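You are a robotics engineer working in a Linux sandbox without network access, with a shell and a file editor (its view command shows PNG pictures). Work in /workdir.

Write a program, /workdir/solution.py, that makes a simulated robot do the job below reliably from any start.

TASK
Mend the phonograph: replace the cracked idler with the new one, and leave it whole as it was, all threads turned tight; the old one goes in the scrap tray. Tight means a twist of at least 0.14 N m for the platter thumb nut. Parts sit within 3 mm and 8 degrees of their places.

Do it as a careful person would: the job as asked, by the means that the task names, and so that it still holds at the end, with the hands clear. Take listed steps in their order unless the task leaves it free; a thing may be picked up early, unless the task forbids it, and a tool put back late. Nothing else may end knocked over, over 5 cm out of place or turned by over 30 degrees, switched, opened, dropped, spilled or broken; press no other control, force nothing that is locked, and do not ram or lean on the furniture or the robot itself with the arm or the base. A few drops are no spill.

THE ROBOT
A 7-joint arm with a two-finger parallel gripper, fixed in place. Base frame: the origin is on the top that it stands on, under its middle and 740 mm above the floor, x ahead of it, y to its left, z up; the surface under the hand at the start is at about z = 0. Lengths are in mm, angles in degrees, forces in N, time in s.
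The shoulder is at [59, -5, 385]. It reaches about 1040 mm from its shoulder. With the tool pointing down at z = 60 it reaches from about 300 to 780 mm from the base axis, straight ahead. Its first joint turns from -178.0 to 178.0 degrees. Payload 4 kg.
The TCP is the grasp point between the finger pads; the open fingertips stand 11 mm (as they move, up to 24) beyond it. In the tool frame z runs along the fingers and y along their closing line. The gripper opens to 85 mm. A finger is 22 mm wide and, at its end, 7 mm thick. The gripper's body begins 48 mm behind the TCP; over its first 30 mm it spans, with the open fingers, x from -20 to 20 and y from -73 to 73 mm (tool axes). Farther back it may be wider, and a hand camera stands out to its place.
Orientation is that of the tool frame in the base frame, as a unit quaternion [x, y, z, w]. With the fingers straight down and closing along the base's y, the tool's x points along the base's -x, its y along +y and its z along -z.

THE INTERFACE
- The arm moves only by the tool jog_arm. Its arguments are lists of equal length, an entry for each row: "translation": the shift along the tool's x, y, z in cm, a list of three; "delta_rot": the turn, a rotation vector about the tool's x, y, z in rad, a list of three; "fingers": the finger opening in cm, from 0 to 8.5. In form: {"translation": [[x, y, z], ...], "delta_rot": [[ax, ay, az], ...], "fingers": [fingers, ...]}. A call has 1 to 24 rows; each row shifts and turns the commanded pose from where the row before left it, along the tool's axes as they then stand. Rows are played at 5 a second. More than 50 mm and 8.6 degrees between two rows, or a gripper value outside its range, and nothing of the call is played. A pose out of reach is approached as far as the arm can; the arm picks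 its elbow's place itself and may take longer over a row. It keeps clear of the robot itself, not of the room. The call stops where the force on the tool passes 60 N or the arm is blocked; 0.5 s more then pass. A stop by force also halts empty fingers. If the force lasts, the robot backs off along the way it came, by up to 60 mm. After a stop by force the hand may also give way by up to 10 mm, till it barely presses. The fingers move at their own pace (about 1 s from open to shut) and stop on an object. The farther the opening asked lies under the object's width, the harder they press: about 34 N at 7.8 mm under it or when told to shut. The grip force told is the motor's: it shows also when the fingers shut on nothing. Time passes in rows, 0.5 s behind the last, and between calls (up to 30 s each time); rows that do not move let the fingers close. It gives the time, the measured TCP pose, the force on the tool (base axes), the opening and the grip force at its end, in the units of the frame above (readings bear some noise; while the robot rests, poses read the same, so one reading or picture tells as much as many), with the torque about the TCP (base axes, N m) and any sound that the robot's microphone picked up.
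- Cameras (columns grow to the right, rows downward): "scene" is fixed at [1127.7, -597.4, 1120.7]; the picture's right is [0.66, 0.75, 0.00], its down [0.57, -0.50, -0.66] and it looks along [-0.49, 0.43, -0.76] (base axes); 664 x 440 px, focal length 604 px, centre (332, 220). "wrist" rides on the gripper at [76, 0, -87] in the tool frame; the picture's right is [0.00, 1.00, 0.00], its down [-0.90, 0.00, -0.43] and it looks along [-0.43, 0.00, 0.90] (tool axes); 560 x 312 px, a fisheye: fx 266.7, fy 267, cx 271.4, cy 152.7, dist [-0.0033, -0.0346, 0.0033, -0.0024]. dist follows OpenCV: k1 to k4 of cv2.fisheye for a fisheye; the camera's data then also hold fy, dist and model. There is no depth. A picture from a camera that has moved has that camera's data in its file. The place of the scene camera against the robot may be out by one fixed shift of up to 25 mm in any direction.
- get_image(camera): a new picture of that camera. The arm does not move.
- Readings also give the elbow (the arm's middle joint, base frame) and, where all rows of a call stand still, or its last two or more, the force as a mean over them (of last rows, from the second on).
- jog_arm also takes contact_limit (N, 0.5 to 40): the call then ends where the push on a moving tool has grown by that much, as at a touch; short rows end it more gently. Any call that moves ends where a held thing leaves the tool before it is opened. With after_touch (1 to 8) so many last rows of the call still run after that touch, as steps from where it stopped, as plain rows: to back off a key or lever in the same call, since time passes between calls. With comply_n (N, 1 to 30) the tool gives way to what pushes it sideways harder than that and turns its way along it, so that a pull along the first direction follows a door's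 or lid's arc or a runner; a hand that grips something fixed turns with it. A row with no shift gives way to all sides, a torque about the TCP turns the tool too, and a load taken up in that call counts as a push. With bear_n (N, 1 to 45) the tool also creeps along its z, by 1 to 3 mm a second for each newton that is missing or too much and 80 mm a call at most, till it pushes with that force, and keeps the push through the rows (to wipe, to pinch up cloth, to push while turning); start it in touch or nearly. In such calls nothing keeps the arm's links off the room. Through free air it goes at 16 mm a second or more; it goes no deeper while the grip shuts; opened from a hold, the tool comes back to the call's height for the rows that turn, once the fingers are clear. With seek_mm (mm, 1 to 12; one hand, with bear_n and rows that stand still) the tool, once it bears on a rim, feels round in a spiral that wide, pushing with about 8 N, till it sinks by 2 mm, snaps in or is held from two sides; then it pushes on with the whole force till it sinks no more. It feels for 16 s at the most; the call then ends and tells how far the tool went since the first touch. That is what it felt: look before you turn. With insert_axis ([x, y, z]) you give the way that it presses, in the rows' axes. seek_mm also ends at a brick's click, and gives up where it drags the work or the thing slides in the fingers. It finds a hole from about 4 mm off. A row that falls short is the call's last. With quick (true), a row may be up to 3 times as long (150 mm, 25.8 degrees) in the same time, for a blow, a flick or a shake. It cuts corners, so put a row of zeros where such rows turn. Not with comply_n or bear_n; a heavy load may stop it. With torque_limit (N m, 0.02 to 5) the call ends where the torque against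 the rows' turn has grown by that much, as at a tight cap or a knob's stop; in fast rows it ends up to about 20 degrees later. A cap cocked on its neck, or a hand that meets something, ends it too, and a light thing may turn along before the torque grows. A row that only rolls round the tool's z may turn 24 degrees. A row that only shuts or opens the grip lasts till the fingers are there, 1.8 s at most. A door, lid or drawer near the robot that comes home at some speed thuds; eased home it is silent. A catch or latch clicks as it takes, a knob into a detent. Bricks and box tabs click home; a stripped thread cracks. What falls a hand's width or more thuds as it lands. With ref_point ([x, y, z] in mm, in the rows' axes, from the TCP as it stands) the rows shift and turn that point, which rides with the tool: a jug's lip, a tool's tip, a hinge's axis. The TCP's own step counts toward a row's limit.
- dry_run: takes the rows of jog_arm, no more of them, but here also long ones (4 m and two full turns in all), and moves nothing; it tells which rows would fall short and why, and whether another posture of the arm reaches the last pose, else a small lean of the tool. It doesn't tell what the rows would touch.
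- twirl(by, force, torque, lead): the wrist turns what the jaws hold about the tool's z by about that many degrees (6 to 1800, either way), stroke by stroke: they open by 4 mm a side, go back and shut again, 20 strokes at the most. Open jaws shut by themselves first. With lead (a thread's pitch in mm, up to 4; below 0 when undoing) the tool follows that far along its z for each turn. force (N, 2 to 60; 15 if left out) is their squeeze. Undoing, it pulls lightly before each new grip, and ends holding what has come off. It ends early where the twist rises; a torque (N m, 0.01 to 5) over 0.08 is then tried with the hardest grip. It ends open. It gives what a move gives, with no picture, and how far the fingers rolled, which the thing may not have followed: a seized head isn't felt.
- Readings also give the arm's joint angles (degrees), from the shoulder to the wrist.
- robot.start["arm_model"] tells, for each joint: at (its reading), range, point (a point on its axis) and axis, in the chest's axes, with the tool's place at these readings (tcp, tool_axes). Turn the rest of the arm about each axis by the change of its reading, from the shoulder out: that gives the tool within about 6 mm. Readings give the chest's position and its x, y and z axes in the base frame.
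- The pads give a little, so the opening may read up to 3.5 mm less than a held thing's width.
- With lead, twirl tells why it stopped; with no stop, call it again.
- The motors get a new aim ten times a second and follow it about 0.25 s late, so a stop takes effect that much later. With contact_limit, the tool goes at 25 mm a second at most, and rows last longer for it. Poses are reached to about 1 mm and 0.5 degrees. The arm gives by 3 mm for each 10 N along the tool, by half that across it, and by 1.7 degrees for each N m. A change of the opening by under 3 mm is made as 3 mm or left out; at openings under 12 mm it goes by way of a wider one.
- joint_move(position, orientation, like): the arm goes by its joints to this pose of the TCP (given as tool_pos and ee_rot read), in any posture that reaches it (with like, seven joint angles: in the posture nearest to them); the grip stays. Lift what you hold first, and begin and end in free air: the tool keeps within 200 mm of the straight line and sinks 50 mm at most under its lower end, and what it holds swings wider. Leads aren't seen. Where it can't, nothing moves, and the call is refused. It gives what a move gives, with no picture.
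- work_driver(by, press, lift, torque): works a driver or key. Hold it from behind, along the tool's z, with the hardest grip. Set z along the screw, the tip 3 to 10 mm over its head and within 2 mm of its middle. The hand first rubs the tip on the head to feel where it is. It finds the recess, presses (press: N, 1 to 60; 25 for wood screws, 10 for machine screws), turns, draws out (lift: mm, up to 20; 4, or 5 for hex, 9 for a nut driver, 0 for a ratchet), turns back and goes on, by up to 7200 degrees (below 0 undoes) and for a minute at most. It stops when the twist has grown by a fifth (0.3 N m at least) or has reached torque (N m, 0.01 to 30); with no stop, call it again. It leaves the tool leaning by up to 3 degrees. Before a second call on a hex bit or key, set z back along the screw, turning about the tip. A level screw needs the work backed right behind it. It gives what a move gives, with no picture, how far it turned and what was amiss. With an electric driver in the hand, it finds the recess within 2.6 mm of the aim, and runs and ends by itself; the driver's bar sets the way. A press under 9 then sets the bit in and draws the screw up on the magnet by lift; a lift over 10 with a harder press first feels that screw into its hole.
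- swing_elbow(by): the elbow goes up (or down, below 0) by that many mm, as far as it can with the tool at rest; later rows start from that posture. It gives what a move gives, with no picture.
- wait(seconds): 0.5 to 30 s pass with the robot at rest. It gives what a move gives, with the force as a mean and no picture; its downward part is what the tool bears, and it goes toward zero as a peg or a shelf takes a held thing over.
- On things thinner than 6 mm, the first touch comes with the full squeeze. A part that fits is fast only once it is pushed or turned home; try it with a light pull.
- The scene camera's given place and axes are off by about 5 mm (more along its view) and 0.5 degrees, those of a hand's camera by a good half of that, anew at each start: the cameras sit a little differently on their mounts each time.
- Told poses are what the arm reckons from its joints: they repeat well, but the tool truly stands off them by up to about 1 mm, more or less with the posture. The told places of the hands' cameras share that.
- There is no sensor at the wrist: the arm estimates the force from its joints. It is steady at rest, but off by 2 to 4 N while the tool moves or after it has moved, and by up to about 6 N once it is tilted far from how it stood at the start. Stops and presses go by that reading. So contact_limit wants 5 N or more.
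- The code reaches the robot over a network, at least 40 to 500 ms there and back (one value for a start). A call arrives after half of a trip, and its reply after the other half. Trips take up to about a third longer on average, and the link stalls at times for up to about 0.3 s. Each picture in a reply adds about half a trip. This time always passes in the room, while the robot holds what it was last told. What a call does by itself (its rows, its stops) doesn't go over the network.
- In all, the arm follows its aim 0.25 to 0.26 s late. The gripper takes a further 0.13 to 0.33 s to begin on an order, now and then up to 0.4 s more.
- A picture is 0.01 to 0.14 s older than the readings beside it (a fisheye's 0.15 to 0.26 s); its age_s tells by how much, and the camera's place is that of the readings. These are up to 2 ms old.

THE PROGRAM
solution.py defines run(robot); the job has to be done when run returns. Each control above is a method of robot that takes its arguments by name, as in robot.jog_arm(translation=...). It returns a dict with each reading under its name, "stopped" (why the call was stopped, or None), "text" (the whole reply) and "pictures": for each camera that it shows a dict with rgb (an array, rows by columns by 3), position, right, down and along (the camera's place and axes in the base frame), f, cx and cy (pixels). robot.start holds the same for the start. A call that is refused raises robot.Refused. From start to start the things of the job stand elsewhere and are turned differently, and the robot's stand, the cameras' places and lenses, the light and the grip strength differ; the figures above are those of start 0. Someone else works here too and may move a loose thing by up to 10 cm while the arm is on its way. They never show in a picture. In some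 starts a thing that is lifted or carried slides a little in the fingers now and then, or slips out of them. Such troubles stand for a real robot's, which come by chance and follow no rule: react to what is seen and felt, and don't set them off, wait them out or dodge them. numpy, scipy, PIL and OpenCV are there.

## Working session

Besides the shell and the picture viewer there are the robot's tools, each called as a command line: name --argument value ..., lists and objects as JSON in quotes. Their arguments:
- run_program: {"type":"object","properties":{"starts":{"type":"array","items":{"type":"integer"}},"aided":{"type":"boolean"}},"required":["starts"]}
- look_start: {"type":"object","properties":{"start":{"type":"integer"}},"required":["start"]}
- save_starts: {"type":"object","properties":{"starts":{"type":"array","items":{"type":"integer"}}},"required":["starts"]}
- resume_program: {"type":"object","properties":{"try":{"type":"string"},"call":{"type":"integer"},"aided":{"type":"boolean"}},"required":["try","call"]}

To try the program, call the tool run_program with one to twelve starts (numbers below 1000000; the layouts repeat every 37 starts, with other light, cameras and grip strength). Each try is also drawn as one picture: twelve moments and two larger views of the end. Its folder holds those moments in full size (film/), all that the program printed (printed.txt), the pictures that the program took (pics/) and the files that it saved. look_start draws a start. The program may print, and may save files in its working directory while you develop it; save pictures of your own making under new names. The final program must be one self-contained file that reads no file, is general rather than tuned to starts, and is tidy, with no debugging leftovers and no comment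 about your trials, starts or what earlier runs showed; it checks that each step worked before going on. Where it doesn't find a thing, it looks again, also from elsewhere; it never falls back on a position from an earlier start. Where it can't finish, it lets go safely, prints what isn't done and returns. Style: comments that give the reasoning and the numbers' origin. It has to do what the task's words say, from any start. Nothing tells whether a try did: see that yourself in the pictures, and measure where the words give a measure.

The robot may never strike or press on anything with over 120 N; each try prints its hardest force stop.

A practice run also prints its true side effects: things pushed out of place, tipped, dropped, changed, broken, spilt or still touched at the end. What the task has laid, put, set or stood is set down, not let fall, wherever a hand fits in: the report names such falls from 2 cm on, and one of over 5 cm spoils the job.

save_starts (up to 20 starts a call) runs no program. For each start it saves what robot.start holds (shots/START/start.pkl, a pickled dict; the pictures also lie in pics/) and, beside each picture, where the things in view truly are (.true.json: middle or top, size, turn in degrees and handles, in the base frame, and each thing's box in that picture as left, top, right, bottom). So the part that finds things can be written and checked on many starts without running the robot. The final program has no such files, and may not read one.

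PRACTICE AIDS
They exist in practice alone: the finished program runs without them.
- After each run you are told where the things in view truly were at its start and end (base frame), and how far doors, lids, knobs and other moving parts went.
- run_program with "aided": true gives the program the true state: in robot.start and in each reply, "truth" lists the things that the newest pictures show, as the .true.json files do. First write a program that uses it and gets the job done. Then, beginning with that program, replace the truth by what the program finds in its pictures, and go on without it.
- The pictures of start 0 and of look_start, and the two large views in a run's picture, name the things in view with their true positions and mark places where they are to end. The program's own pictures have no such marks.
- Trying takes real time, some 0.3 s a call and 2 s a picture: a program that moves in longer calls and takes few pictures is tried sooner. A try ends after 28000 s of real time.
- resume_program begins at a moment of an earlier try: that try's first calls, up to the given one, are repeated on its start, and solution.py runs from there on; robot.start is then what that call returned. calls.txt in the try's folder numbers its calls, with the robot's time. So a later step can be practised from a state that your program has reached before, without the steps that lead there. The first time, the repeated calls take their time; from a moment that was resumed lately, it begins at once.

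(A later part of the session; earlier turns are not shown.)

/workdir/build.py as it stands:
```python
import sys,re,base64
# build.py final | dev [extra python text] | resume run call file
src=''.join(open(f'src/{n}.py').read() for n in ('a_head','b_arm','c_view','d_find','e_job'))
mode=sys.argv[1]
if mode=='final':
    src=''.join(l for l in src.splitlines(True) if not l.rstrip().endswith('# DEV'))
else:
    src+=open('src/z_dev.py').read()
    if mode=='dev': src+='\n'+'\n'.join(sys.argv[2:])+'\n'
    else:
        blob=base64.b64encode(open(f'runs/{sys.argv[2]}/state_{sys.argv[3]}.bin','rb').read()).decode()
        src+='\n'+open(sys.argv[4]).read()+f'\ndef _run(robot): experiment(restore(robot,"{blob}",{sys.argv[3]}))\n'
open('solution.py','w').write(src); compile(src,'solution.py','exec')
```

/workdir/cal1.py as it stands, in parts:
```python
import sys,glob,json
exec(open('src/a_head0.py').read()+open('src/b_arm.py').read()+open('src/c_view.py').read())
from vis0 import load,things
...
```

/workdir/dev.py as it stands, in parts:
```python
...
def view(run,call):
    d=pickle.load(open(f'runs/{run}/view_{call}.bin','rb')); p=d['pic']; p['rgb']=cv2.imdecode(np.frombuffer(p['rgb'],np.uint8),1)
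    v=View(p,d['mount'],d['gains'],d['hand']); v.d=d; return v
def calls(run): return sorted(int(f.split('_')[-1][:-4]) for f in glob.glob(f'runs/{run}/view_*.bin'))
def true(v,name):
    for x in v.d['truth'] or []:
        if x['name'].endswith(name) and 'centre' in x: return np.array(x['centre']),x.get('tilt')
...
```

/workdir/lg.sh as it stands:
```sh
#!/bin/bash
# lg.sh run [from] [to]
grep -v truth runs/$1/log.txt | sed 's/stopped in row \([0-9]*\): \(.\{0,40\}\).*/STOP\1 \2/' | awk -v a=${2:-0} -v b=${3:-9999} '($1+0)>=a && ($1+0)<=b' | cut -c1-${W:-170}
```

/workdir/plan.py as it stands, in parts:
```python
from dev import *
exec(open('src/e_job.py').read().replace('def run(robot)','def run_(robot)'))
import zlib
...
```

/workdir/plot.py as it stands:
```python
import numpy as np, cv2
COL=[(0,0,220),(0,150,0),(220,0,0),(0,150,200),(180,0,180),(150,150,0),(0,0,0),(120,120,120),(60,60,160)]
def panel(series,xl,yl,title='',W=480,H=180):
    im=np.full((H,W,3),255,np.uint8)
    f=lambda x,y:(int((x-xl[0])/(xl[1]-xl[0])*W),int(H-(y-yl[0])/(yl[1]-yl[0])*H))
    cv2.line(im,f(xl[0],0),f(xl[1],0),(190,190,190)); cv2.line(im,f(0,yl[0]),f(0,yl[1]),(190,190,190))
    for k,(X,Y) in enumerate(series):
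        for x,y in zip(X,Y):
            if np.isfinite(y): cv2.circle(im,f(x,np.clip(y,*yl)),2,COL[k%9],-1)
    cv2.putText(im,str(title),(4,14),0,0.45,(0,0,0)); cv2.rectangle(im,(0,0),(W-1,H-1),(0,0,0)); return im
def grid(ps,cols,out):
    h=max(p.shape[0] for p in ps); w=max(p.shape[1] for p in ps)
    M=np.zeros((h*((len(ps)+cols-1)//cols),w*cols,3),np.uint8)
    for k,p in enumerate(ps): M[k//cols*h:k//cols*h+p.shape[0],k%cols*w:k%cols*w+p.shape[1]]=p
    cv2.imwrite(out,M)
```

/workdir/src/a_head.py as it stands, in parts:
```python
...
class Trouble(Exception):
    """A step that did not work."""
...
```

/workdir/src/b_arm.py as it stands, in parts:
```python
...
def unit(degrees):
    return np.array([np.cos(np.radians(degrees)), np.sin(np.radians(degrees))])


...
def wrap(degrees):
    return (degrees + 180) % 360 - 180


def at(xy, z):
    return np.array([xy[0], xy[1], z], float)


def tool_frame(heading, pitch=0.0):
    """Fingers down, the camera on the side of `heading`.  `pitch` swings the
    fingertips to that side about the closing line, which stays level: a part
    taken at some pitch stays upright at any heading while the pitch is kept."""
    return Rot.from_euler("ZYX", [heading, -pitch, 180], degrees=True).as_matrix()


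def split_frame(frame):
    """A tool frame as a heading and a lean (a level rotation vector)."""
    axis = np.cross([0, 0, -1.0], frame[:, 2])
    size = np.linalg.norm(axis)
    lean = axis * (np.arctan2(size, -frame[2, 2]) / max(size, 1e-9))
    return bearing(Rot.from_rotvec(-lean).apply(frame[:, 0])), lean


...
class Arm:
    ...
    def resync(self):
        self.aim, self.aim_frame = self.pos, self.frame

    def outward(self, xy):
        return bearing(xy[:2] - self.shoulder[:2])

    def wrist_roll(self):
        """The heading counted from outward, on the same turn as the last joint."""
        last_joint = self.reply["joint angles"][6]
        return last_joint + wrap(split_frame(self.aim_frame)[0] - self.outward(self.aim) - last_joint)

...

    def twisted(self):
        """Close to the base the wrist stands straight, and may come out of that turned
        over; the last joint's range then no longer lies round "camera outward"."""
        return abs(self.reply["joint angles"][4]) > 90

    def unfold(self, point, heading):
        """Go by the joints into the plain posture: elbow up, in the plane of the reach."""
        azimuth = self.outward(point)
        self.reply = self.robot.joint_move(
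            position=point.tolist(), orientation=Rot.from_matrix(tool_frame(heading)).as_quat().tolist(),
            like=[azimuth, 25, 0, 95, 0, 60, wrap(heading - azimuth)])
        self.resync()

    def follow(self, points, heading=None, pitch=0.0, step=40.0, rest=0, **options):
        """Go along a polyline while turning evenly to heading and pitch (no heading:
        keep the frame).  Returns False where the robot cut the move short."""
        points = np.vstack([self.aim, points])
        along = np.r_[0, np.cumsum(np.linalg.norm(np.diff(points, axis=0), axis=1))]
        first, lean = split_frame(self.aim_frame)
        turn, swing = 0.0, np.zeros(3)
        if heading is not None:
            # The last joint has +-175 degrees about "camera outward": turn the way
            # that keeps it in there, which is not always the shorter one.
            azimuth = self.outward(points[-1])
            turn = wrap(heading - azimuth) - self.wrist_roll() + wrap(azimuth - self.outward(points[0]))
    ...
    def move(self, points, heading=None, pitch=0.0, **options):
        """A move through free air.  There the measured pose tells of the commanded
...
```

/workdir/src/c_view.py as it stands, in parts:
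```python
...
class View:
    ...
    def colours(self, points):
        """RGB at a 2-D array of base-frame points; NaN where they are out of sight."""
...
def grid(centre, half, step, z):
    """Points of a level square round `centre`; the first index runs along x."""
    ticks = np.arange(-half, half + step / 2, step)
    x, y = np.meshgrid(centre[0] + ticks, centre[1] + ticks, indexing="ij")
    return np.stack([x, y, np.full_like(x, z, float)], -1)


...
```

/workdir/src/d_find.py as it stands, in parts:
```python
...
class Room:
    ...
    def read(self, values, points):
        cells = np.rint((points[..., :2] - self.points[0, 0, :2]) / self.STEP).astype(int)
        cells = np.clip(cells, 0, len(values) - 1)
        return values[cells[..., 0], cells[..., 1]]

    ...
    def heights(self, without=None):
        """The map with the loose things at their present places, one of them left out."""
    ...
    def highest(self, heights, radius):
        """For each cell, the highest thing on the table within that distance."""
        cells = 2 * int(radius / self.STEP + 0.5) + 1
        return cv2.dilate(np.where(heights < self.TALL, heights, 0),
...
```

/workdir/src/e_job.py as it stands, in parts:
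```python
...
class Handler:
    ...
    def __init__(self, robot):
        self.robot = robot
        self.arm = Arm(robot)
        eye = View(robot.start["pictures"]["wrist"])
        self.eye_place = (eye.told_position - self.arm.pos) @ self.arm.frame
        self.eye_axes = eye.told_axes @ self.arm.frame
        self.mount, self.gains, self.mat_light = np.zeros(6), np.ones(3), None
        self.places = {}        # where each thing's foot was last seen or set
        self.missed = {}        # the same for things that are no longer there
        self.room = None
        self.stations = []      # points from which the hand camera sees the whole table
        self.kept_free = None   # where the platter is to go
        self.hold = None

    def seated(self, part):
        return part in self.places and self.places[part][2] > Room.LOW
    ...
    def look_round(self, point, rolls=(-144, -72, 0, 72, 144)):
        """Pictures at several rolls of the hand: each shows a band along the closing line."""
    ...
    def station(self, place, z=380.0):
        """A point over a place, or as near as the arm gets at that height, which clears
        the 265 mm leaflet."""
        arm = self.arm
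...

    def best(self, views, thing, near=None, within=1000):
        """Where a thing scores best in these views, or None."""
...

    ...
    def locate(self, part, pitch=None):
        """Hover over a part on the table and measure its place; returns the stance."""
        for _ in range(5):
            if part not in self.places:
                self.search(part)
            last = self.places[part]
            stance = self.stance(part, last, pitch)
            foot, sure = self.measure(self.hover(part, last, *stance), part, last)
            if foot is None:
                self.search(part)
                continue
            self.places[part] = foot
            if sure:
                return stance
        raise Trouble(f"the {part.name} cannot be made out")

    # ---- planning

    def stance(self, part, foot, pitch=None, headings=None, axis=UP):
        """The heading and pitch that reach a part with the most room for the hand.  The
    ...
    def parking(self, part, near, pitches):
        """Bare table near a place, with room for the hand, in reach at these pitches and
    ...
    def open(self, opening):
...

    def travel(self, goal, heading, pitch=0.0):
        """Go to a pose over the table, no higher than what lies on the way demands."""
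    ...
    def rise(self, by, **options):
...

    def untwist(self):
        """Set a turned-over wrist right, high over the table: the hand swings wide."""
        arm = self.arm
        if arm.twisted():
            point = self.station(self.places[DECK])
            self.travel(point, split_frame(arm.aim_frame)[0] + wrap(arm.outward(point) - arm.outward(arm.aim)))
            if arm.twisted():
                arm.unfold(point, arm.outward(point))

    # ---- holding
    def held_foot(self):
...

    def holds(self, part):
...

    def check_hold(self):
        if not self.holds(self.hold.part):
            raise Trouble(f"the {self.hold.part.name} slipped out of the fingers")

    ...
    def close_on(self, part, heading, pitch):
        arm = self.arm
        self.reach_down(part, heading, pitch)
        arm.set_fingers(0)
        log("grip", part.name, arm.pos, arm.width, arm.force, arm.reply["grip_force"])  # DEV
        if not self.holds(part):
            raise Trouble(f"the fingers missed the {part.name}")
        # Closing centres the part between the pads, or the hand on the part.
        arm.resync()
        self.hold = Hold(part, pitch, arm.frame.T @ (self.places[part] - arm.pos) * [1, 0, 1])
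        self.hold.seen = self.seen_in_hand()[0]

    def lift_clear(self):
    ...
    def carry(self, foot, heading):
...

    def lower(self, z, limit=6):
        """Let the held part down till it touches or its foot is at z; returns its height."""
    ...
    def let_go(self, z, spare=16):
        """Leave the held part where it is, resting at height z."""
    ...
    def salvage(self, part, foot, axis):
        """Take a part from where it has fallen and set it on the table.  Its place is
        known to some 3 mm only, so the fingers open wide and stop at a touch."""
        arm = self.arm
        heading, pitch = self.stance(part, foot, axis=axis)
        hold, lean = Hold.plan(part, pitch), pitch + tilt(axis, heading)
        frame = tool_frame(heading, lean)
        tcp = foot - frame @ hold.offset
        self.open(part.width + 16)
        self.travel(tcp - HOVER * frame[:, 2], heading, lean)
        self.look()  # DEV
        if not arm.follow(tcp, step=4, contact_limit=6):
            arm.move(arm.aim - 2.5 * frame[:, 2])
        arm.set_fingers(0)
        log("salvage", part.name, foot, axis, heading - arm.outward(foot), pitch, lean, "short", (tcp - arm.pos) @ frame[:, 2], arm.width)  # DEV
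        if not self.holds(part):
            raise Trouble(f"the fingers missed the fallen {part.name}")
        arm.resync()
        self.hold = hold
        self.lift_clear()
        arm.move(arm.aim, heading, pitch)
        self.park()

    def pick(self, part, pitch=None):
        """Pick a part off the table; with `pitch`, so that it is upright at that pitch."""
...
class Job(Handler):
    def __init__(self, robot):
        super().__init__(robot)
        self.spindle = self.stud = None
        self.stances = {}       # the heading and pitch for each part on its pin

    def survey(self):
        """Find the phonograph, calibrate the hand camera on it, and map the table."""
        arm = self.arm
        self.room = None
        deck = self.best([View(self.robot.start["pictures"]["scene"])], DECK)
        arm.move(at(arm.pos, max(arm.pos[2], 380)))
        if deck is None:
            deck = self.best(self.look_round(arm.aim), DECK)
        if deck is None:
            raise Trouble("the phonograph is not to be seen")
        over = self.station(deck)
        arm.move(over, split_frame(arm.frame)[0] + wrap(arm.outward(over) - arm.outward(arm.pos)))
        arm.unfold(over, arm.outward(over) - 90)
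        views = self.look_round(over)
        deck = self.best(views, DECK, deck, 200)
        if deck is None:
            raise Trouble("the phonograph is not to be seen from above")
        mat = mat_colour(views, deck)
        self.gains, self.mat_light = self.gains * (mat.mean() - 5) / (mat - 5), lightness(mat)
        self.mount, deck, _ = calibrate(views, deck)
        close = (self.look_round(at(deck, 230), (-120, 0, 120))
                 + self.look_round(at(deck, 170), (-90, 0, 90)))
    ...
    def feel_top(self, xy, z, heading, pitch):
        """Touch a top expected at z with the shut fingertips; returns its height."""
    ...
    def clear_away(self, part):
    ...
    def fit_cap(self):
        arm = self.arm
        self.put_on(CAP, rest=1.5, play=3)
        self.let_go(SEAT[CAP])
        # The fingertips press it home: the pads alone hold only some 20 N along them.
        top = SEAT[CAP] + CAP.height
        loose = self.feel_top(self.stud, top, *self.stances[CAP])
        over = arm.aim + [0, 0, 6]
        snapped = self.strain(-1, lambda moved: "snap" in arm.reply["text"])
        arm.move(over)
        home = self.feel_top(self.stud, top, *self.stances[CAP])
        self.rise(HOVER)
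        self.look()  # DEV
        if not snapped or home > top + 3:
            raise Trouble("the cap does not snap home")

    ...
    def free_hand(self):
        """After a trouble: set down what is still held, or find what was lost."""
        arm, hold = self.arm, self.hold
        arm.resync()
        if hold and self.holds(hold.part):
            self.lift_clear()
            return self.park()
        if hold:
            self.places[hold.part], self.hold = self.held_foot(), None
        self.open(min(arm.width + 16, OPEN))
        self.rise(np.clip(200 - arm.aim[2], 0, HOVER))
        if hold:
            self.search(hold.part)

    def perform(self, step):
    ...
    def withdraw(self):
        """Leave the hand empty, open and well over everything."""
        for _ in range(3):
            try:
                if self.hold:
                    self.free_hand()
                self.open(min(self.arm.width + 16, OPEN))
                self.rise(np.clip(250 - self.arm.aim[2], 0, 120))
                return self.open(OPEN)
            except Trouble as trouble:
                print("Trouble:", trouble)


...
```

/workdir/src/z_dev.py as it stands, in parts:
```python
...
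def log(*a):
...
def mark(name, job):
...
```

```bash
cd /workdir && for r in runs/0{18,19,20,21,22,23,24}_*; do grep -h -A0 "left the tool" $r/log.txt 2>/dev/null | sed "s|^|$(basename $r) |" | cut -c1-120; done; for r in 022_start5 022_start12; do ./lg.sh $r | grep -n -B6 -A12 "left the" | cut -c1-150 | head -60; done
```

```text
019_start10 231 HEARD jog_arm heard: thud stopped in row 6: the held thing left the tool; 
019_start10 231 STOPPED jog_arm stopped in row 6: the held thing left the tool; the commanded pose is now the measured o
021_start10 257 STOPPED jog_arm stopped in row 18: the held thing left the tool; the commanded pose is now the measured 
021_start10 257 TROUBLE a move fell short: stopped in row 18: the held thing left the tool; the commanded pose is now th
022_start11 120 STOPPED jog_arm stopped in row 12: the held thing left the tool; the commanded pose is now the measured 
022_start11 120 TROUBLE a move fell short: stopped in row 12: the held thing left the tool; the commanded pose is now th
022_start12  98 STOPPED jog_arm stopped in row 6: the held thing left the tool; the commanded pose is now the measured o
022_start12  98 TROUBLE a move fell short: stopped in row 6: the held thing left the tool; the commanded pose is now the
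022_start4 168 STOPPED jog_arm stopped in row 16: the held thing left the tool; the commanded pose is now the measured o
022_start4 168 TROUBLE a move fell short: stopped in row 16: the held thing left the tool; the commanded pose is now the
022_start5 165 STOPPED jog_arm stopped in row 20: the held thing left the tool; the commanded pose is now the measured o
022_start5 165 TROUBLE a move fell short: stopped in row 20: the held thing left the tool; the commanded pose is now the
42-153 lower cracked idler [691.86, 368.17, 3.66] [-1.9, 2.0, -0.7] 43.5 STOP14 the force on the tool changed by as much
43-157 best scrap tray 0.8 [689.0, 369.1, 0.0]
44-157 == fit the new idler t= 340.8
45-160 measure new idler [592.37, 222.1, 0.0] 0.99 last [591.5, 223.6, 0.0] tcp [591.3, 223.1, 79.0] [20.3, 57.7, -4.5, 77.3, 5.6, 45.4, -3.8]
46-162 grip new idler [592.2, 222.1, 24.5] 43.9 [0.2, 0.2, -0.6] 39.0
47-165 HEARD jog_arm heard: thud STOP20 the held 
48:165 STOPPED jog_arm STOP20 the held thing left the tool; the comman
49:165 TROUBLE a move fell short: STOP20 the held thing left the tool; the comman
50-165 == trouble t= 359.2
51-179 best new idler 0.33 [577.84, 124.26, 0.0]
52-190 best new idler 0.64 [41.5, -126.57, 0.0]
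53-193 TROUBLE a move fell short: out of reach
54-193 == trouble t= 418.4
55-198 TROUBLE a move fell short: out of reach
56-198 == trouble t= 425.7
57-203 TROUBLE a move fell short: out of reach
58-203 == trouble t= 432.2
11- 59 stroke [468.6, 21.6, 139.6] [-1.6, 2.0, 0.6] 0.01 28.1 39.0 123.0
12- 66 stroke [468.4, 21.8, 140.9] [-4.7, 2.5, 3.9] -0.04 27.5 38.2 138.5
13- 73 stroke [469.1, 21.3, 141.4] [-5.2, 1.8, 3.8] -0.11 27.5 39.1 153.6
14- 80 stroke [469.1, 21.2, 142.5] [0.3, 2.7, 2.4] -0.01 28.1 39.2 168.2
15- 87 stroke [469.2, 21.3, 143.1] [-3.0, -2.8, 1.8] 0.1 27.5 39.0 182.8
16- 94 stroke [469.5, 21.6, 143.3] [-1.5, -1.5, 2.1] -0.02 28.1 38.5 197.5
17: 98 STOPPED jog_arm STOP6 the held thing left the tool; the comman
18: 98 TROUBLE a move fell short: STOP6 the held thing left the tool; the comman
19- 98 == trouble t= 204.8
20-112 best thumb nut 0.48 [540.62, 209.25, 0.0]
21-124 best thumb nut 0.62 [793.8, 72.5, 0.0]
22-127 best thumb nut 0.4 [812.8, 144.0, 0.0]
23-138 best thumb nut 0.41 [715.8, 171.5, 0.0]
24-150 best thumb nut 0.62 [793.8, 72.5, 0.0]
25-161 best thumb nut 0.54 [349.8, 69.5, 0.0]
26-161 TROUBLE the thumb nut is not to be seen
27-161 == trouble t= 313.2
28-176 best thumb nut 0.6 [795.3, 72.5, 0.0]
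29-188 best thumb nut 0.61 [349.8, 69.5, 0.0]
30-188 TROUBLE the thumb nut is not to be seen
```

```bash
cd /workdir && cat > od1.py <<'E'
from dev import *
cases=[('025_start2',164,'cracked idler'),('025_start16',164,'cracked idler'),('025_start16',190,'cracked idler'),('025_start36',150,'cap'),('025_start20',114,'thumb nut'),('025_start28',115,'thumb nut')]
ims=[]
for r,c,n in cases:
    cs=[k for k in calls(r) if c-9<=k<=c]
    vs=[view(r,k) for k in cs]
    t=[true(v,n) for v in vs if true(v,n)][0][0]
    sp=vs[0].d['places']['deck']
    for v in vs[:5]:
        P=grid(sp+[20,0,0],150,1.25,t[2]+3); im=np.nan_to_num(v.colours(P)).clip(0,255).astype(np.uint8)[::-1,::-1,::-1].copy()
        ims.append(im)
mont(ims,5,'v/a.png')
E
python od1.py
```

```text
(no output)
```

View /workdir/v/a.png

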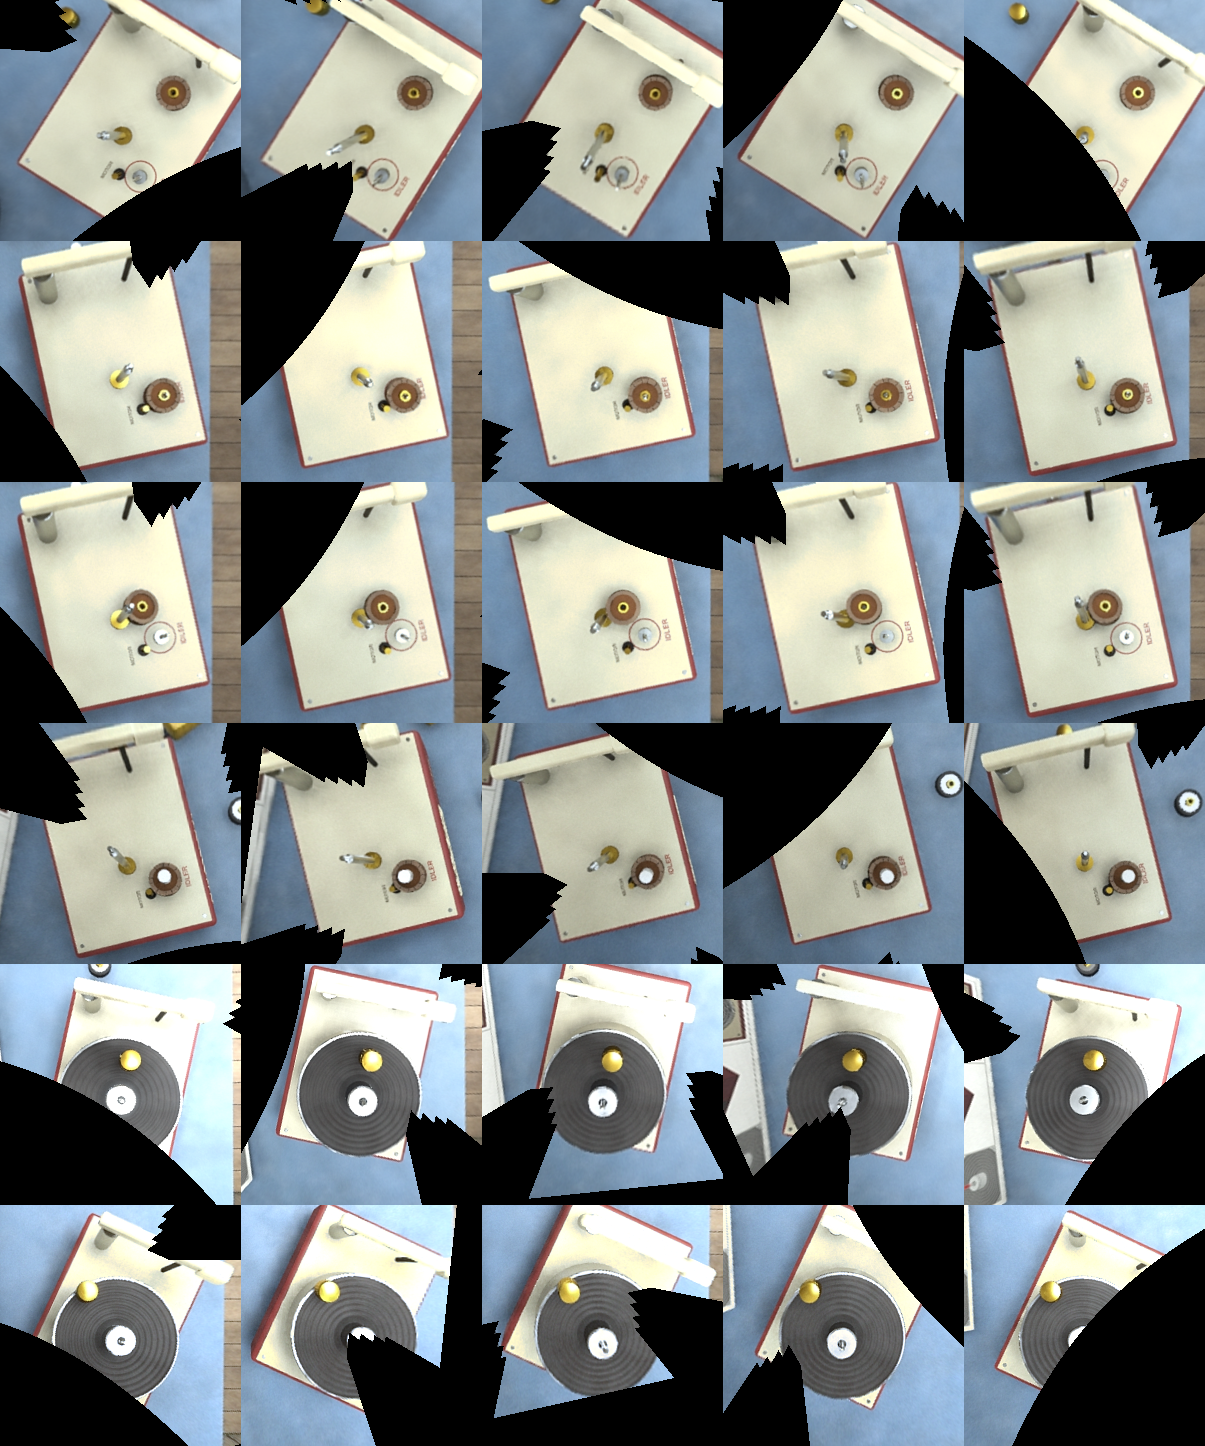

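```bash
cd /workdir && cp -r src src_025 && python - <<'E'
import re
def sub(f,a,b):
    s=open(f).read(); assert s.count(a)==1,(f,a,s.count(a)); open(f,'w').write(s.replace(a,b))
B='src/b_arm.py'; J='src/e_job.py'
s=open(B).read(); i=s.index('    def twisted'); k=s.index('    def follow')
s=s[:i]+'''    def twisted(self):
        """The plain posture has the elbow up, and joints 3 and 5 within 85 degrees at any
        roll of the hand.  The arm may start in another one, or get there through the
        straight wrist that it has close to its base; it then runs into joint limits."""
        joints = self.reply["joint angles"]
        return max(abs(joints[2]), abs(joints[4])) > 95

    def unfold(self, point):
        """Go by the joints to a point high over the table, into the plain posture.  The
        robot does not find that for every pose, so several rolls are tried."""
        azimuth = self.outward(point)
        for roll in (-90, 0, 90, -45, 45):
            try:
                self.reply = self.robot.joint_move(
                    position=point.tolist(), like=[azimuth, 25, 0, 95, 0, 60, roll],
                    orientation=Rot.from_matrix(tool_frame(azimuth + roll)).as_quat().tolist())
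            except self.robot.Refused:
                continue
            self.resync()
            if not self.twisted() and not self.reply["stopped"]:
                return
        raise Trouble("the arm does not get into its plain posture")

'''+s[k:]
open(B,'w').write(s)
sub(J,'''            point = self.station(self.places[DECK])
            self.travel(point, split_frame(arm.aim_frame)[0] + wrap(arm.outward(point) - arm.outward(arm.aim)))
            if arm.twisted():
                arm.unfold(point, arm.outward(point))
''','''            arm.follow(at(arm.aim, 380))
            arm.unfold(self.station(arm.aim))
''')
sub(J,'"""Set a turned-over wrist right, high over the table: the hand swings wide."""','"""Changing the posture swings the hand wide, so that is done high up."""')
sub(J,'''        if deck is None:
            deck = self.best(self.look_round(arm.aim), DECK)
''','''        arm.unfold(self.station(arm.pos if deck is None else deck))
        if deck is None:
            deck = self.best(self.look_round(arm.aim), DECK)
''')
sub(J,'''        arm.move(over, split_frame(arm.frame)[0] + wrap(arm.outward(over) - arm.outward(arm.pos)))
        arm.unfold(over, arm.outward(over) - 90)
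''','')
# holds: strict at closing, loose afterwards
sub(J,'''    def check_hold(self):
        if not self.holds(self.hold.part):
''','''    def empty(self):
        """Whichever way a part has turned in the fingers, it is 11 mm thick at least."""
        return not 6 < self.arm.width < self.hold.part.width + 6

    def check_hold(self):
        if self.empty():
''')
sub(J,'if hold and self.holds(hold.part):','if hold and not self.empty():')
sub(J,'''        self.stances = {}       # the heading and pitch for each part on its pin
''','')
sub(J,'''        self.hold = None

    def seated''','''        self.stances = {}       # the heading and pitch for each part on its pin
        self.hold = None

    def seated''')
sub(J,'''        heading, pitch = self.stance(part, foot, axis=axis)
''','''        try:
            heading, pitch = self.stance(part, foot, self.stances[part][1], axis=axis)
        except OutOfReach:
            heading, pitch = self.stance(part, foot, axis=axis)
''')
sub(J,'''        if not self.holds(part):
            raise Trouble(f"the fingers missed the fallen {part.name}")
        arm.resync()
        self.hold = hold
''','''        arm.resync()
        self.hold = hold
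        self.check_hold()
''')
sub(J,'''            self.places[part] = foot
            if sure:
                return stance
''','''            self.places[part] = foot
            if sure:
                return stance
            if np.linalg.norm(foot - last) < 5:
                # It is there, but leans or is partly hidden: fetch it into the open.
                self.salvage(part, foot, UP)
''')
sub(J,'''            try:
                if self.hold:
                    self.free_hand()
                self.open(min(self.arm.width + 16, OPEN))
''','''            try:
                if self.hold and not self.empty():
                    if attempt:
                        self.let_go(self.lower(-5))
                    else:
                        self.free_hand()
                self.open(min(self.arm.width + 16, OPEN))
''')
sub(J,'''        """Leave the hand empty, open and well over everything."""
        for _ in range(3):''','''        """Leave the hand empty, open and well over everything.  A part that cannot be
        parked is let down where it is."""
        for attempt in range(3):''')
sub(J,'''        loose = self.feel_top(self.stud, top, *self.stances[CAP])''','''        self.feel_top(self.stud, top, *self.stances[CAP])''')
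E
cat > exp_fall.py <<'E'
# dev only: sets or drops small parts on the deck and elsewhere, to collect pictures of them
SEEN = []
_keep = keep
def keep(job, view): SEEN.append(TRUTH[0]); _keep(job, view)
def truth_of(part):
    t = [x for T in SEEN[-5:] for x in T or [] if x["name"].endswith(part.name) and "centre" in x]
    return (np.array(t[0]["centre"], float), t[0]["tilt"]) if t else (None, None)
def drop_at(job, part, xy, above):
    arm, room = job.arm, job.room
    z = room.read(room.highest(room.heights(part), part.radius + 5), at(xy, 0)) + above
    job.carry(at(xy, z), job.stance(part, at(xy, z), job.hold.pitch)[0])
    way = unit(RNG.uniform(0, 360))
    arm.fingers = part.width + 8
    arm.follow(arm.aim + at(way * 14, 0), step=RNG.uniform(4, 14), rest=3)
    job.hold = None; job.places.pop(part, None)
    job.rise(max(200 - arm.aim[2], 0)); job.open(OPEN)
    point = job.station(at(xy, 0), 230)
    job.travel(point, arm.outward(point) + arm.wrist_roll()); job.look_round(point)
    c, t = truth_of(part); log("LANDED", part.name, (c, t), "near", xy)
    if c is None: return False
    if 290 < np.linalg.norm((c - arm.shoulder)[:2]) < 700 and room.read(room.leeway, c) > 60:
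        job.look_round(at(c, max(c[2] + 95, room.read(room.highest(room.heights(), 140), c) + 25)), (-120, 0, 120)); log("CLOSE", part.name)
    if 25 < t < 155 and part.radius < 20: return False
    job.salvage(part, c - UP * part.height / 2, UP)
    return True
def on_plate(job, part, least):
    while True:
        p = np.array([RNG.uniform(-90, 95), RNG.uniform(-88, 88)])
        if np.linalg.norm(p) > least and np.linalg.norm(p - [-38, -38]) > 45: return job.spindle + p[0] * unit(job.room.yaw) + p[1] * unit(job.room.yaw + 90)
def tries(job, part, spots):
    for f, above in spots:
        try:
            job.pick(part)
            if not drop_at(job, part, f(), above): break
        except Trouble as e:
            log("TROUBLE", e); break
    job.arm.resync(); job.hold = None; job.open(min(job.arm.width + 16, OPEN)); job.rise(max(200 - job.arm.aim[2], 0))
def _run(robot):
    global RNG
    job = Job(robot); JOB[:] = [job]; job.survey(); mark("surveyed", job)
    RNG = np.random.default_rng(int(abs(job.spindle[0]) * 1000))
    job.perform(lambda: job.clear_away(NUT))
    tries(job, NUT, [(lambda: job.spindle + RNG.uniform(70, 100) * unit(job.room.yaw + RNG.choice([-140, 140, 50, -50])), 20)])
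    for step in (lambda: job.clear_away(PLATTER), job.find_stud, lambda: job.clear_away(CAP)): job.perform(step)
    mark("bare", job)
    tries(job, CAP, [(lambda: on_plate(job, CAP, 25), 12), (lambda: on_plate(job, CAP, 25), 35), (lambda: job.parking(CAP, job.held_foot(), [0])[:2], 80)])
    tries(job, NEW_IDLER, [(lambda: on_plate(job, NEW_IDLER, 30), 20), (lambda: job.places[PLATTER][:2] + 88 * unit(job.arm.outward(job.places[PLATTER]) + RNG.choice([-90, 90])), 14)])
E
python build.py dev "$(cat exp_fall.py)" && echo ok
```

```text
ok
```

run_program --starts '[28,20,1,3,10,13,17,21,24,26,30,33]' --aided true

```text
start 28: the program ran to its end; ended at 836 s after 385 calls; force stops 0; side effects: none; picture: runs/027_start28/film.png
truly, at the start (base frame, mm): phonograph deck middle [461.0, 25.0, 61.0], turned -24.0 degrees; new idler middle [725.0, -132.0, 6.0], turned 14.0 degrees; phonograph platter middle [434.0, 37.0, 87.0], turned -24.0 degrees; platter thumb nut middle [434.0, 37.0, 120.0], turned -24.0 degrees; scrap tray top [767.0, -13.0, 4.0], turned -9.0 degrees
truly, at the end (base frame, mm): phonograph deck middle [461.0, 25.0, 61.0], turned -24.0 degrees; new idler middle [105.0, 350.0, 6.0], turned 146.0 degrees; phonograph platter middle [260.0, 280.0, 24.0], turned 69.0 degrees; idler cap middle [679.0, 116.0, 6.0], turned -174.0 degrees; platter thumb nut middle [636.0, -54.0, 9.0], turned -112.0 degrees; cracked idler middle [384.0, 8.0, 69.0], turned -24.0 degrees; scrap tray top [767.0, -13.0, 4.0], turned -9.0 degrees

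start 20: the program ran to its end; ended at 657 s after 352 calls; force stops 0; side effects: none; picture: runs/027_start20/film.png
truly, at the start (base frame, mm): phonograph deck middle [472.0, 64.0, 61.0], turned -13.0 degrees; new idler middle [685.0, 97.0, 6.0], turned -16.0 degrees; phonograph platter middle [443.0, 70.0, 87.0], turned -13.0 degrees; platter thumb nut middle [443.0, 70.0, 120.0], turned -13.0 degrees; scrap tray top [868.0, 49.0, 4.0], turned 50.0 degrees; phonograph leaflet middle [439.0, 371.0, 133.0], turned 7.0 degrees; scrap tray middle [868.0, 49.0, 11.0], turned 50.0 degrees
truly, at the end (base frame, mm): phonograph deck middle [472.0, 64.0, 61.0], turned -13.0 degrees; new idler middle [655.0, 48.0, 6.0], turned 178.0 degrees; phonograph platter middle [740.0, 214.0, 24.0], turned -5.0 degrees; idler cap middle [739.0, 46.0, 6.0], turned -31.0 degrees; platter thumb nut middle [681.0, 5.0, 9.0], turned 147.0 degrees; cracked idler middle [400.0, 31.0, 69.0], turned -13.0 degrees; scrap tray top [868.0, 49.0, 4.0], turned 50.0 degrees; scrap tray middle [868.0, 49.0, 11.0], turned 50.0 degrees; phonograph leaflet middle [439.0, 371.0, 133.0], turned 7.0 degrees

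start 1: the program ran to its end; ended at 747 s after 382 calls; force stops 0; side effects: none; picture: runs/027_start1/film.png
truly, at the start (base frame, mm): phonograph deck middle [449.0, 194.0, 61.0], turned 96.0 degrees; new idler middle [618.0, 330.0, 6.0], turned -86.0 degrees; phonograph platter middle [452.0, 164.0, 87.0], turned 96.0 degrees; platter thumb nut middle [452.0, 164.0, 120.0], turned 96.0 degrees; scrap tray top [565.0, 570.0, 4.0], turned 39.0 degrees; phonograph leaflet middle [257.0, 460.0, 133.0], turned 45.0 degrees
truly, at the end (base frame, mm): phonograph deck middle [449.0, 194.0, 61.0], turned 96.0 degrees; new idler middle [188.0, -315.0, 22.0], turned -37.0 degrees; phonograph platter middle [385.0, -60.0, 24.0], turned 118.0 degrees; idler cap middle [555.0, 409.0, 6.0], turned 9.0 degrees; platter thumb nut middle [637.0, 236.0, 9.0], turned -27.0 degrees; cracked idler middle [502.0, 135.0, 69.0], turned 96.0 degrees; scrap tray top [565.0, 570.0, 4.0], turned 39.0 degrees

start 3: the program ran to its end; ended at 498 s after 248 calls; force stops 0; side effects: none; picture: runs/027_start3/film.png
truly, at the start (base frame, mm): phonograph deck middle [414.0, 13.0, 61.0], turned -8.0 degrees; new idler middle [867.0, -114.0, 6.0], turned -118.0 degrees; phonograph platter middle [385.0, 17.0, 87.0], turned -8.0 degrees; platter thumb nut middle [385.0, 17.0, 120.0], turned -8.0 degrees; scrap tray top [676.0, -195.0, 4.0], turned -29.0 degrees; scrap tray middle [676.0, -195.0, 11.0], turned -29.0 degrees
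truly, at the end (base frame, mm): phonograph deck middle [414.0, 13.0, 61.0], turned -8.0 degrees; new idler middle [844.0, 132.0, 6.0], turned 96.0 degrees; phonograph platter middle [751.0, 25.0, 24.0], turned 81.0 degrees; idler cap middle [435.0, -170.0, 8.0], turned 127.0 degrees; platter thumb nut middle [356.0, -171.0, 9.0], turned -125.0 degrees; cracked idler middle [345.0, -25.0, 69.0], turned -8.0 degrees; scrap tray top [676.0, -195.0, 4.0], turned -29.0 degrees; phonograph leaflet middle [483.0, 257.0, 133.0], turned -2.0 degrees; scrap tray middle [676.0, -195.0, 11.0], turned -29.0 degrees

start 10: the program ran to its end; ended at 909 s after 407 calls; force stops 0; side effects: none; picture: runs/027_start10/film.png
truly, at the start (base frame, mm): phonograph deck middle [712.0, -11.0, 61.0], turned 138.0 degrees; new idler middle [341.0, 183.0, 6.0], turned -93.0 degrees; phonograph platter middle [734.0, -31.0, 87.0], turned 138.0 degrees; platter thumb nut middle [734.0, -31.0, 120.0], turned 138.0 degrees; scrap tray top [403.0, 21.0, 4.0], turned 2.0 degrees; phonograph leaflet middle [477.0, -316.0, 133.0], turned -176.0 degrees; scrap tray middle [403.0, 21.0, 11.0], turned 2.0 degrees
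truly, at the end (base frame, mm): phonograph deck middle [712.0, -11.0, 61.0], turned 138.0 degrees; new idler middle [477.0, 99.0, 6.0], turned 20.0 degrees; phonograph platter middle [525.0, -115.0, 24.0], turned -144.0 degrees; idler cap middle [525.0, 56.0, 6.0], turned 3.0 degrees; platter thumb nut middle [530.0, 110.0, 9.0], turned -133.0 degrees; cracked idler middle [791.0, -18.0, 69.0], turned 138.0 degrees; scrap tray top [403.0, 21.0, 4.0], turned 2.0 degrees; scrap tray middle [403.0, 21.0, 11.0], turned 2.0 degrees; phonograph leaflet middle [477.0, -316.0, 133.0], turned -176.0 degrees
Trouble: the cap does not come off

start 13: the program ran to its end; ended at 799 s after 382 calls; force stops 0; side effects: none; picture: runs/027_start13/film.png
truly, at the start (base frame, mm): phonograph deck middle [485.0, -20.0, 61.0], turned -3.0 degrees; new idler middle [690.0, -208.0, 6.0], turned -45.0 degrees; phonograph platter middle [455.0, -18.0, 87.0], turned -3.0 degrees; platter thumb nut middle [455.0, -18.0, 120.0], turned -3.0 degrees; scrap tray top [833.0, -14.0, 4.0], turned 27.0 degrees
truly, at the end (base frame, mm):

start 17: the program ran to its end; ended at 583 s after 298 calls; force stops 0; side effects: ph idler on the floor; picture: runs/027_start17/film.png
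truly, at the start (base frame, mm): phonograph deck middle [404.0, -69.0, 61.0], turned 38.0 degrees; new idler middle [674.0, -83.0, 6.0], turned 66.0 degrees; phonograph platter middle [380.0, -87.0, 87.0], turned 38.0 degrees; platter thumb nut middle [380.0, -87.0, 120.0], turned 38.0 degrees; scrap tray top [814.0, -108.0, 4.0], turned 10.0 degrees; phonograph leaflet middle [520.0, 232.0, 133.0], turned 0.0 degrees
truly, at the end (base frame, mm): phonograph deck middle [404.0, -69.0, 61.0], turned 39.0 degrees; new idler middle [570.0, -395.0, -734.0], turned -177.0 degrees; phonograph platter middle [596.0, -190.0, 24.0], turned 109.0 degrees; idler cap middle [500.0, -151.0, 6.0], turned 67.0 degrees; platter thumb nut middle [619.0, -15.0, 9.0], turned 65.0 degrees; cracked idler middle [385.0, -145.0, 69.0], turned 39.0 degrees; scrap tray top [814.0, -108.0, 4.0], turned 10.0 degrees; scrap tray middle [814.0, -108.0, 11.0], turned 10.0 degrees

start 21: the program ran to its end; ended at 682 s after 364 calls; force stops 0; side effects: ph idler on the floor; picture: runs/027_start21/film.png
truly, at the start (base frame, mm): phonograph deck middle [449.0, 98.0, 61.0], turned 10.0 degrees; new idler middle [652.0, -39.0, 6.0], turned -161.0 degrees; phonograph platter middle [419.0, 93.0, 87.0], turned 10.0 degrees; platter thumb nut middle [419.0, 93.0, 120.0], turned 10.0 degrees; scrap tray top [779.0, 84.0, 4.0], turned 21.0 degrees; phonograph leaflet middle [485.0, 371.0, 133.0], turned 0.0 degrees
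truly, at the end (base frame, mm): phonograph deck middle [448.0, 98.0, 61.0], turned 10.0 degrees; phonograph platter middle [545.0, -100.0, 24.0], turned -46.0 degrees; idler cap middle [655.0, 41.0, 6.0], turned -44.0 degrees; platter thumb nut middle [647.0, 131.0, 9.0], turned 79.0 degrees; cracked idler middle [394.0, 41.0, 69.0], turned 10.0 degrees; scrap tray top [779.0, 84.0, 4.0], turned 21.0 degrees; phonograph leaflet middle [485.0, 371.0, 133.0], turned 0.0 degrees; scrap tray middle [779.0, 84.0, 11.0], turned 21.0 degrees

start 24: the program ran to its end; ended at 728 s after 336 calls; force stops 0; side effects: none; picture: runs/027_start24/film.png
truly, at the start (base frame, mm): phonograph deck middle [463.0, -9.0, 61.0], turned 25.0 degrees; new idler middle [685.0, -215.0, 6.0], turned -117.0 degrees; phonograph platter middle [436.0, -22.0, 87.0], turned 25.0 degrees; platter thumb nut middle [436.0, -22.0, 120.0], turned 25.0 degrees; scrap tray top [711.0, 10.0, 4.0], turned -101.0 degrees; scrap tray middle [711.0, 10.0, 11.0], turned -101.0 degrees
truly, at the end (base frame, mm): phonograph deck middle [463.0, -9.0, 61.0], turned 25.0 degrees; new idler middle [575.0, -130.0, 6.0], turned -82.0 degrees; phonograph platter middle [800.0, -150.0, 24.0], turned -72.0 degrees; idler cap middle [520.0, -128.0, 6.0], turned 102.0 degrees; platter thumb nut middle [636.0, -130.0, 9.0], turned -67.0 degrees; cracked idler middle [426.0, -79.0, 69.0], turned 25.0 degrees; scrap tray top [711.0, 10.0, 4.0], turned -101.0 degrees; scrap tray middle [711.0, 10.0, 11.0], turned -101.0 degrees; phonograph leaflet middle [663.0, 172.0, 101.0], turned 1.0 degrees

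start 26: the program ran to its end; ended at 657 s after 361 calls; force stops 0; side effects: ph idler on the floor; picture: runs/027_start26/film.png
truly, at the start (base frame, mm): phonograph deck middle [305.0, -268.0, 61.0], turned -24.0 degrees; new idler middle [382.0, -525.0, 6.0], turned 169.0 degrees; phonograph platter middle [277.0, -256.0, 87.0], turned -24.0 degrees; platter thumb nut middle [277.0, -256.0, 120.0], turned -24.0 degrees; scrap tray top [528.0, -416.0, 4.0], turned -13.0 degrees; phonograph leaflet middle [544.0, -90.0, 133.0], turned -43.0 degrees; scrap tray middle [528.0, -416.0, 11.0], turned -13.0 degrees
truly, at the end (base frame, mm): phonograph deck middle [305.0, -268.0, 61.0], turned -24.0 degrees; phonograph platter middle [265.0, -480.0, 24.0], turned -71.0 degrees; idler cap middle [410.0, -460.0, 6.0], turned 47.0 degrees; platter thumb nut middle [475.0, -571.0, 9.0], turned -92.0 degrees; cracked idler middle [228.0, -286.0, 69.0], turned -24.0 degrees; scrap tray top [528.0, -416.0, 4.0], turned -13.0 degrees; scrap tray middle [528.0, -416.0, 11.0], turned -13.0 degrees

start 30: the program ran to its end; ended at 703 s after 344 calls; force stops 0; side effects: none; picture: runs/027_start30/film.png
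truly, at the start (base frame, mm): phonograph deck middle [444.0, -73.0, 61.0], turned -21.0 degrees; new idler middle [662.0, -254.0, 6.0], turned 177.0 degrees; phonograph platter middle [416.0, -62.0, 87.0], turned -21.0 degrees; platter thumb nut middle [416.0, -62.0, 120.0], turned -21.0 degrees; scrap tray top [736.0, -72.0, 4.0], turned 33.0 degrees; phonograph leaflet middle [547.0, 254.0, 133.0], turned 0.0 degrees; scrap tray middle [736.0, -72.0, 11.0], turned 33.0 degrees
truly, at the end (base frame, mm): phonograph deck middle [444.0, -73.0, 61.0], turned -21.0 degrees; new idler middle [358.0, -205.0, 6.0], turned -114.0 degrees; phonograph platter middle [835.0, 85.0, 24.0], turned 10.0 degrees; idler cap middle [319.0, -220.0, 6.0], turned -32.0 degrees; platter thumb nut middle [636.0, 50.0, 9.0], turned -74.0 degrees; cracked idler middle [368.0, -94.0, 69.0], turned -22.0 degrees; scrap tray top [736.0, -72.0, 4.0], turned 33.0 degrees; scrap tray middle [736.0, -72.0, 11.0], turned 33.0 degrees

start 33: the program ran to its end; ended at 702 s after 360 calls; force stops 0; side effects: none; picture: runs/027_start33/film.png
truly, at the start (base frame, mm): phonograph deck middle [434.0, -128.0, 61.0], turned -4.0 degrees; new idler middle [826.0, -277.0, 6.0], turned 162.0 degrees; phonograph platter middle [404.0, -126.0, 87.0], turned -4.0 degrees; platter thumb nut middle [404.0, -126.0, 120.0], turned -4.0 degrees; scrap tray top [741.0, -109.0, 4.0], turned -89.0 degrees; phonograph leaflet middle [589.0, 164.0, 133.0], turned 5.0 degrees
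truly, at the end (base frame, mm): phonograph deck middle [434.0, -128.0, 61.0], turned -4.0 degrees; new idler middle [330.0, -291.0, 6.0], turned -71.0 degrees; phonograph platter middle [191.0, -255.0, 24.0], turned -17.0 degrees; platter thumb nut middle [630.0, -205.0, 9.0], turned 14.0 degrees; cracked idler middle [367.0, -170.0, 69.0], turned -5.0 degrees; scrap tray top [741.0, -109.0, 4.0], turned -89.0 degrees
```

```bash
cd /workdir && for r in runs/027_*; do grep -E "LANDED|TROUBLE|Traceback|Error|left the" $r/log.txt | sed "s|^|$(basename $r | cut -c10-) |" | cut -c1-130; done
```

```text
1 124 LANDED thumb nut (array([550.,  67.,  66.]), 165) near [518.02, 104.19]
1 203 LANDED cap (array([540., 101.,  64.]), 0) near [535.44, 105.99]
1 242 LANDED cap (array([518., 265.,  64.]), 0) near [514.82, 267.81]
1 282 LANDED cap (array([531., 366.,   6.]), 180) near [555.0, 410.0]
1 324 LANDED new idler (array([460., 241.,  64.]), 0) near [461.64, 236.26]
1 365 LANDED new idler (array([ 367., -165.,   22.]), 90) near [368.59, -146.55]
10 124 LANDED thumb nut (array([736.,  31., 103.]), 0) near [739.08, 38.07]
10 200 TROUBLE the cap does not come off
10 229 LANDED cap (array([783.,  34.,  64.]), 0) near [787.13, 39.48]
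10 261 LANDED cap (array([691., -15.,  64.]), 0) near [689.35, -10.58]
10 301 LANDED cap (array([496.,  51.,   6.]), 180) near [525.0, 55.0]
10 344 LANDED new idler (array([693., -26.,  64.]), 0) near [696.52, -25.02]
10 384 LANDED new idler (array([552., -31.,  50.]), 37) near [546.64, -30.53]
13 124 LANDED thumb nut (array([360.,  74.,  67.]), 180) near [391.0, 44.48]
13 205 LANDED cap (array([517.,  33.,  64.]), 0) near [517.69, 28.4]
13 245 LANDED cap (array([375.,  11.,  64.]), 0) near [376.27, 4.86]
13 284 LANDED cap (array([ 692., -123.,    6.]), 180) near [695.0, -85.0]
13 326 LANDED new idler (array([407.,  20.,  64.]), 0) near [403.23, 18.45]
13 367 LANDED new idler (array([ 213., -296.,    6.]), 180) near [231.42, -270.7]
17 131 LANDED thumb nut (array([ 359., -201.,   67.]), 180) near [365.24, -176.61]
17 209 LANDED cap (array([ 468., -124.,   64.]), 0) near [467.49, -118.77]
17 232 TROUBLE the cap is out of reach
17 257 LANDED new idler (array([ 322., -126.,   64.]), 0) near [322.76, -137.36]
17 297 LANDED new idler (array([ 570., -395., -734.]), 0) near [566.49, -272.67]
17 297 TROUBLE the new idler is out of reach
20 124 LANDED thumb nut (array([539., 140.,  67.]), 180) near [512.29, 120.49]
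20 204 LANDED cap (array([375.,  93.,  64.]), 0) near [374.44, 85.83]
20 245 LANDED cap (array([487., 112.,  64.]), 0) near [491.68, 111.19]
20 284 LANDED cap (array([737.,  72.,   6.]), 0) near [740.0, 45.0]
20 326 LANDED new idler (array([493.,  69.,  64.]), 0) near [498.27, 72.99]
20 350 TROUBLE the new idler is out of reach
21 124 LANDED thumb nut (array([469., 235.,   9.]), 0) near [457.26, 166.25]
21 196 LANDED cap (array([497., 123.,  64.]), 0) near [501.98, 123.01]
21 236 LANDED cap (array([414., 139.,  64.]), 0) near [433.32, 134.62]
21 275 LANDED cap (array([662.,  42.,   6.]), 180) near [650.0, 60.0]
21 317 LANDED new idler (array([456., 100.,  64.]), 0) near [460.81, 90.46]
21 357 LANDED new idler (array([ 498.,  130., -734.]), 0) near [526.03, -186.54]
21 363 TROUBLE the new idler is out of reach
24 124 LANDED thumb nut (array([469.,  90.,  67.]), 180) near [462.02, 67.78]
24 202 LANDED cap (array([348., -26.,  64.]), 0) near [348.99, -17.44]
24 236 LANDED cap (array([498., -72.,  64.]), 0) near [504.09, -77.57]
24 274 LANDED cap (array([ 571., -117.,    6.]), 0) near [575.0, -130.0]
24 285 TROUBLE the cap slipped out of the fingers
24 310 LANDED new idler (array([524., -62.,  64.]), 0) near [526.1, -54.03]
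24 334 TROUBLE the new idler is out of reach
26 124 LANDED thumb nut (array([ 317., -374.,   67.]), 180) near [298.59, -330.51]
26 202 LANDED cap (array([ 302., -326.,   64.]), 0) near [294.33, -334.85]
26 242 LANDED cap (array([ 364., -294.,   64.]), 0) near [360.52, -297.02]
26 280 LANDED cap (array([ 398., -460.,    6.]), 0) near [410.0, -460.0]
26 321 LANDED new idler (array([ 277., -348.,   64.]), 0) near [275.59, -340.61]
26 360 LANDED new idler (array([ 300., -632., -734.]), 0) near [184.15, -514.4]
26 360 TROUBLE the new idler is out of reach
28 124 LANDED thumb nut (array([462., -38., 102.]), 1) near [452.82, -41.39]
28 204 LANDED cap (array([547.,  78.,  64.]), 0) near [539.54, 80.17]
28 243 LANDED cap (array([414.,  77.,  64.]), 0) near [411.67, 80.88]
28 283 LANDED cap (array([660., 103.,   6.]), 180) near [680.0, 115.0]
28 325 LANDED new idler (array([386.,  72.,  64.]), 0) near [386.82, 67.2]
28 365 LANDED new idler (array([371., 209.,   6.]), 180) near [330.78, 228.81]
3 123 LANDED thumb nut (array([316., -24., 102.]), 1) near [323.27, -24.34]
3 177 TROUBLE the cap is out of reach
3 202 LANDED new idler (array([454., -44.,  64.]), 0) near [459.18, -36.18]
3 241 LANDED new idler (array([757., 157.,   6.]), 180) near [748.09, 112.64]
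3 246 TROUBLE the new idler slipped out of the fingers
30 123 LANDED thumb nut (array([509.,  -9.,  67.]), 0) near [500.82, -16.47]
30 200 LANDED cap (array([432.,  15.,  64.]), 0) near [421.11, 8.99]
30 239 LANDED cap (array([305., -96.,  64.]), 0) near [313.82, -105.57]
30 271 LANDED cap (array([ 306., -203.,    6.]), 0) near [320.0, -220.0]
30 314 LANDED new idler (array([ 344., -126.,   71.]), 27) near [338.99, -125.14]
30 342 TROUBLE the new idler is out of reach
33 124 LANDED thumb nut (array([329., -36.,  67.]), 180) near [338.98, -63.06]
33 197 LANDED cap (array([ 471., -220.,   64.]), 0) near [473.36, -209.9]
33 237 LANDED cap (array([ 329., -103.,   64.]), 0) near [338.51, -92.19]
33 270 LANDED cap (array([ 586., -129.,    6.]), 0) near [615.0, -130.0]
33 282 TROUBLE the cap slipped out of the fingers
33 307 LANDED new idler (array([ 342., -206.,   64.]), 0) near [344.28, -206.16]
33 346 LANDED new idler (array([ 119., -295.,   38.]), 0) near [111.85, -295.22]
```

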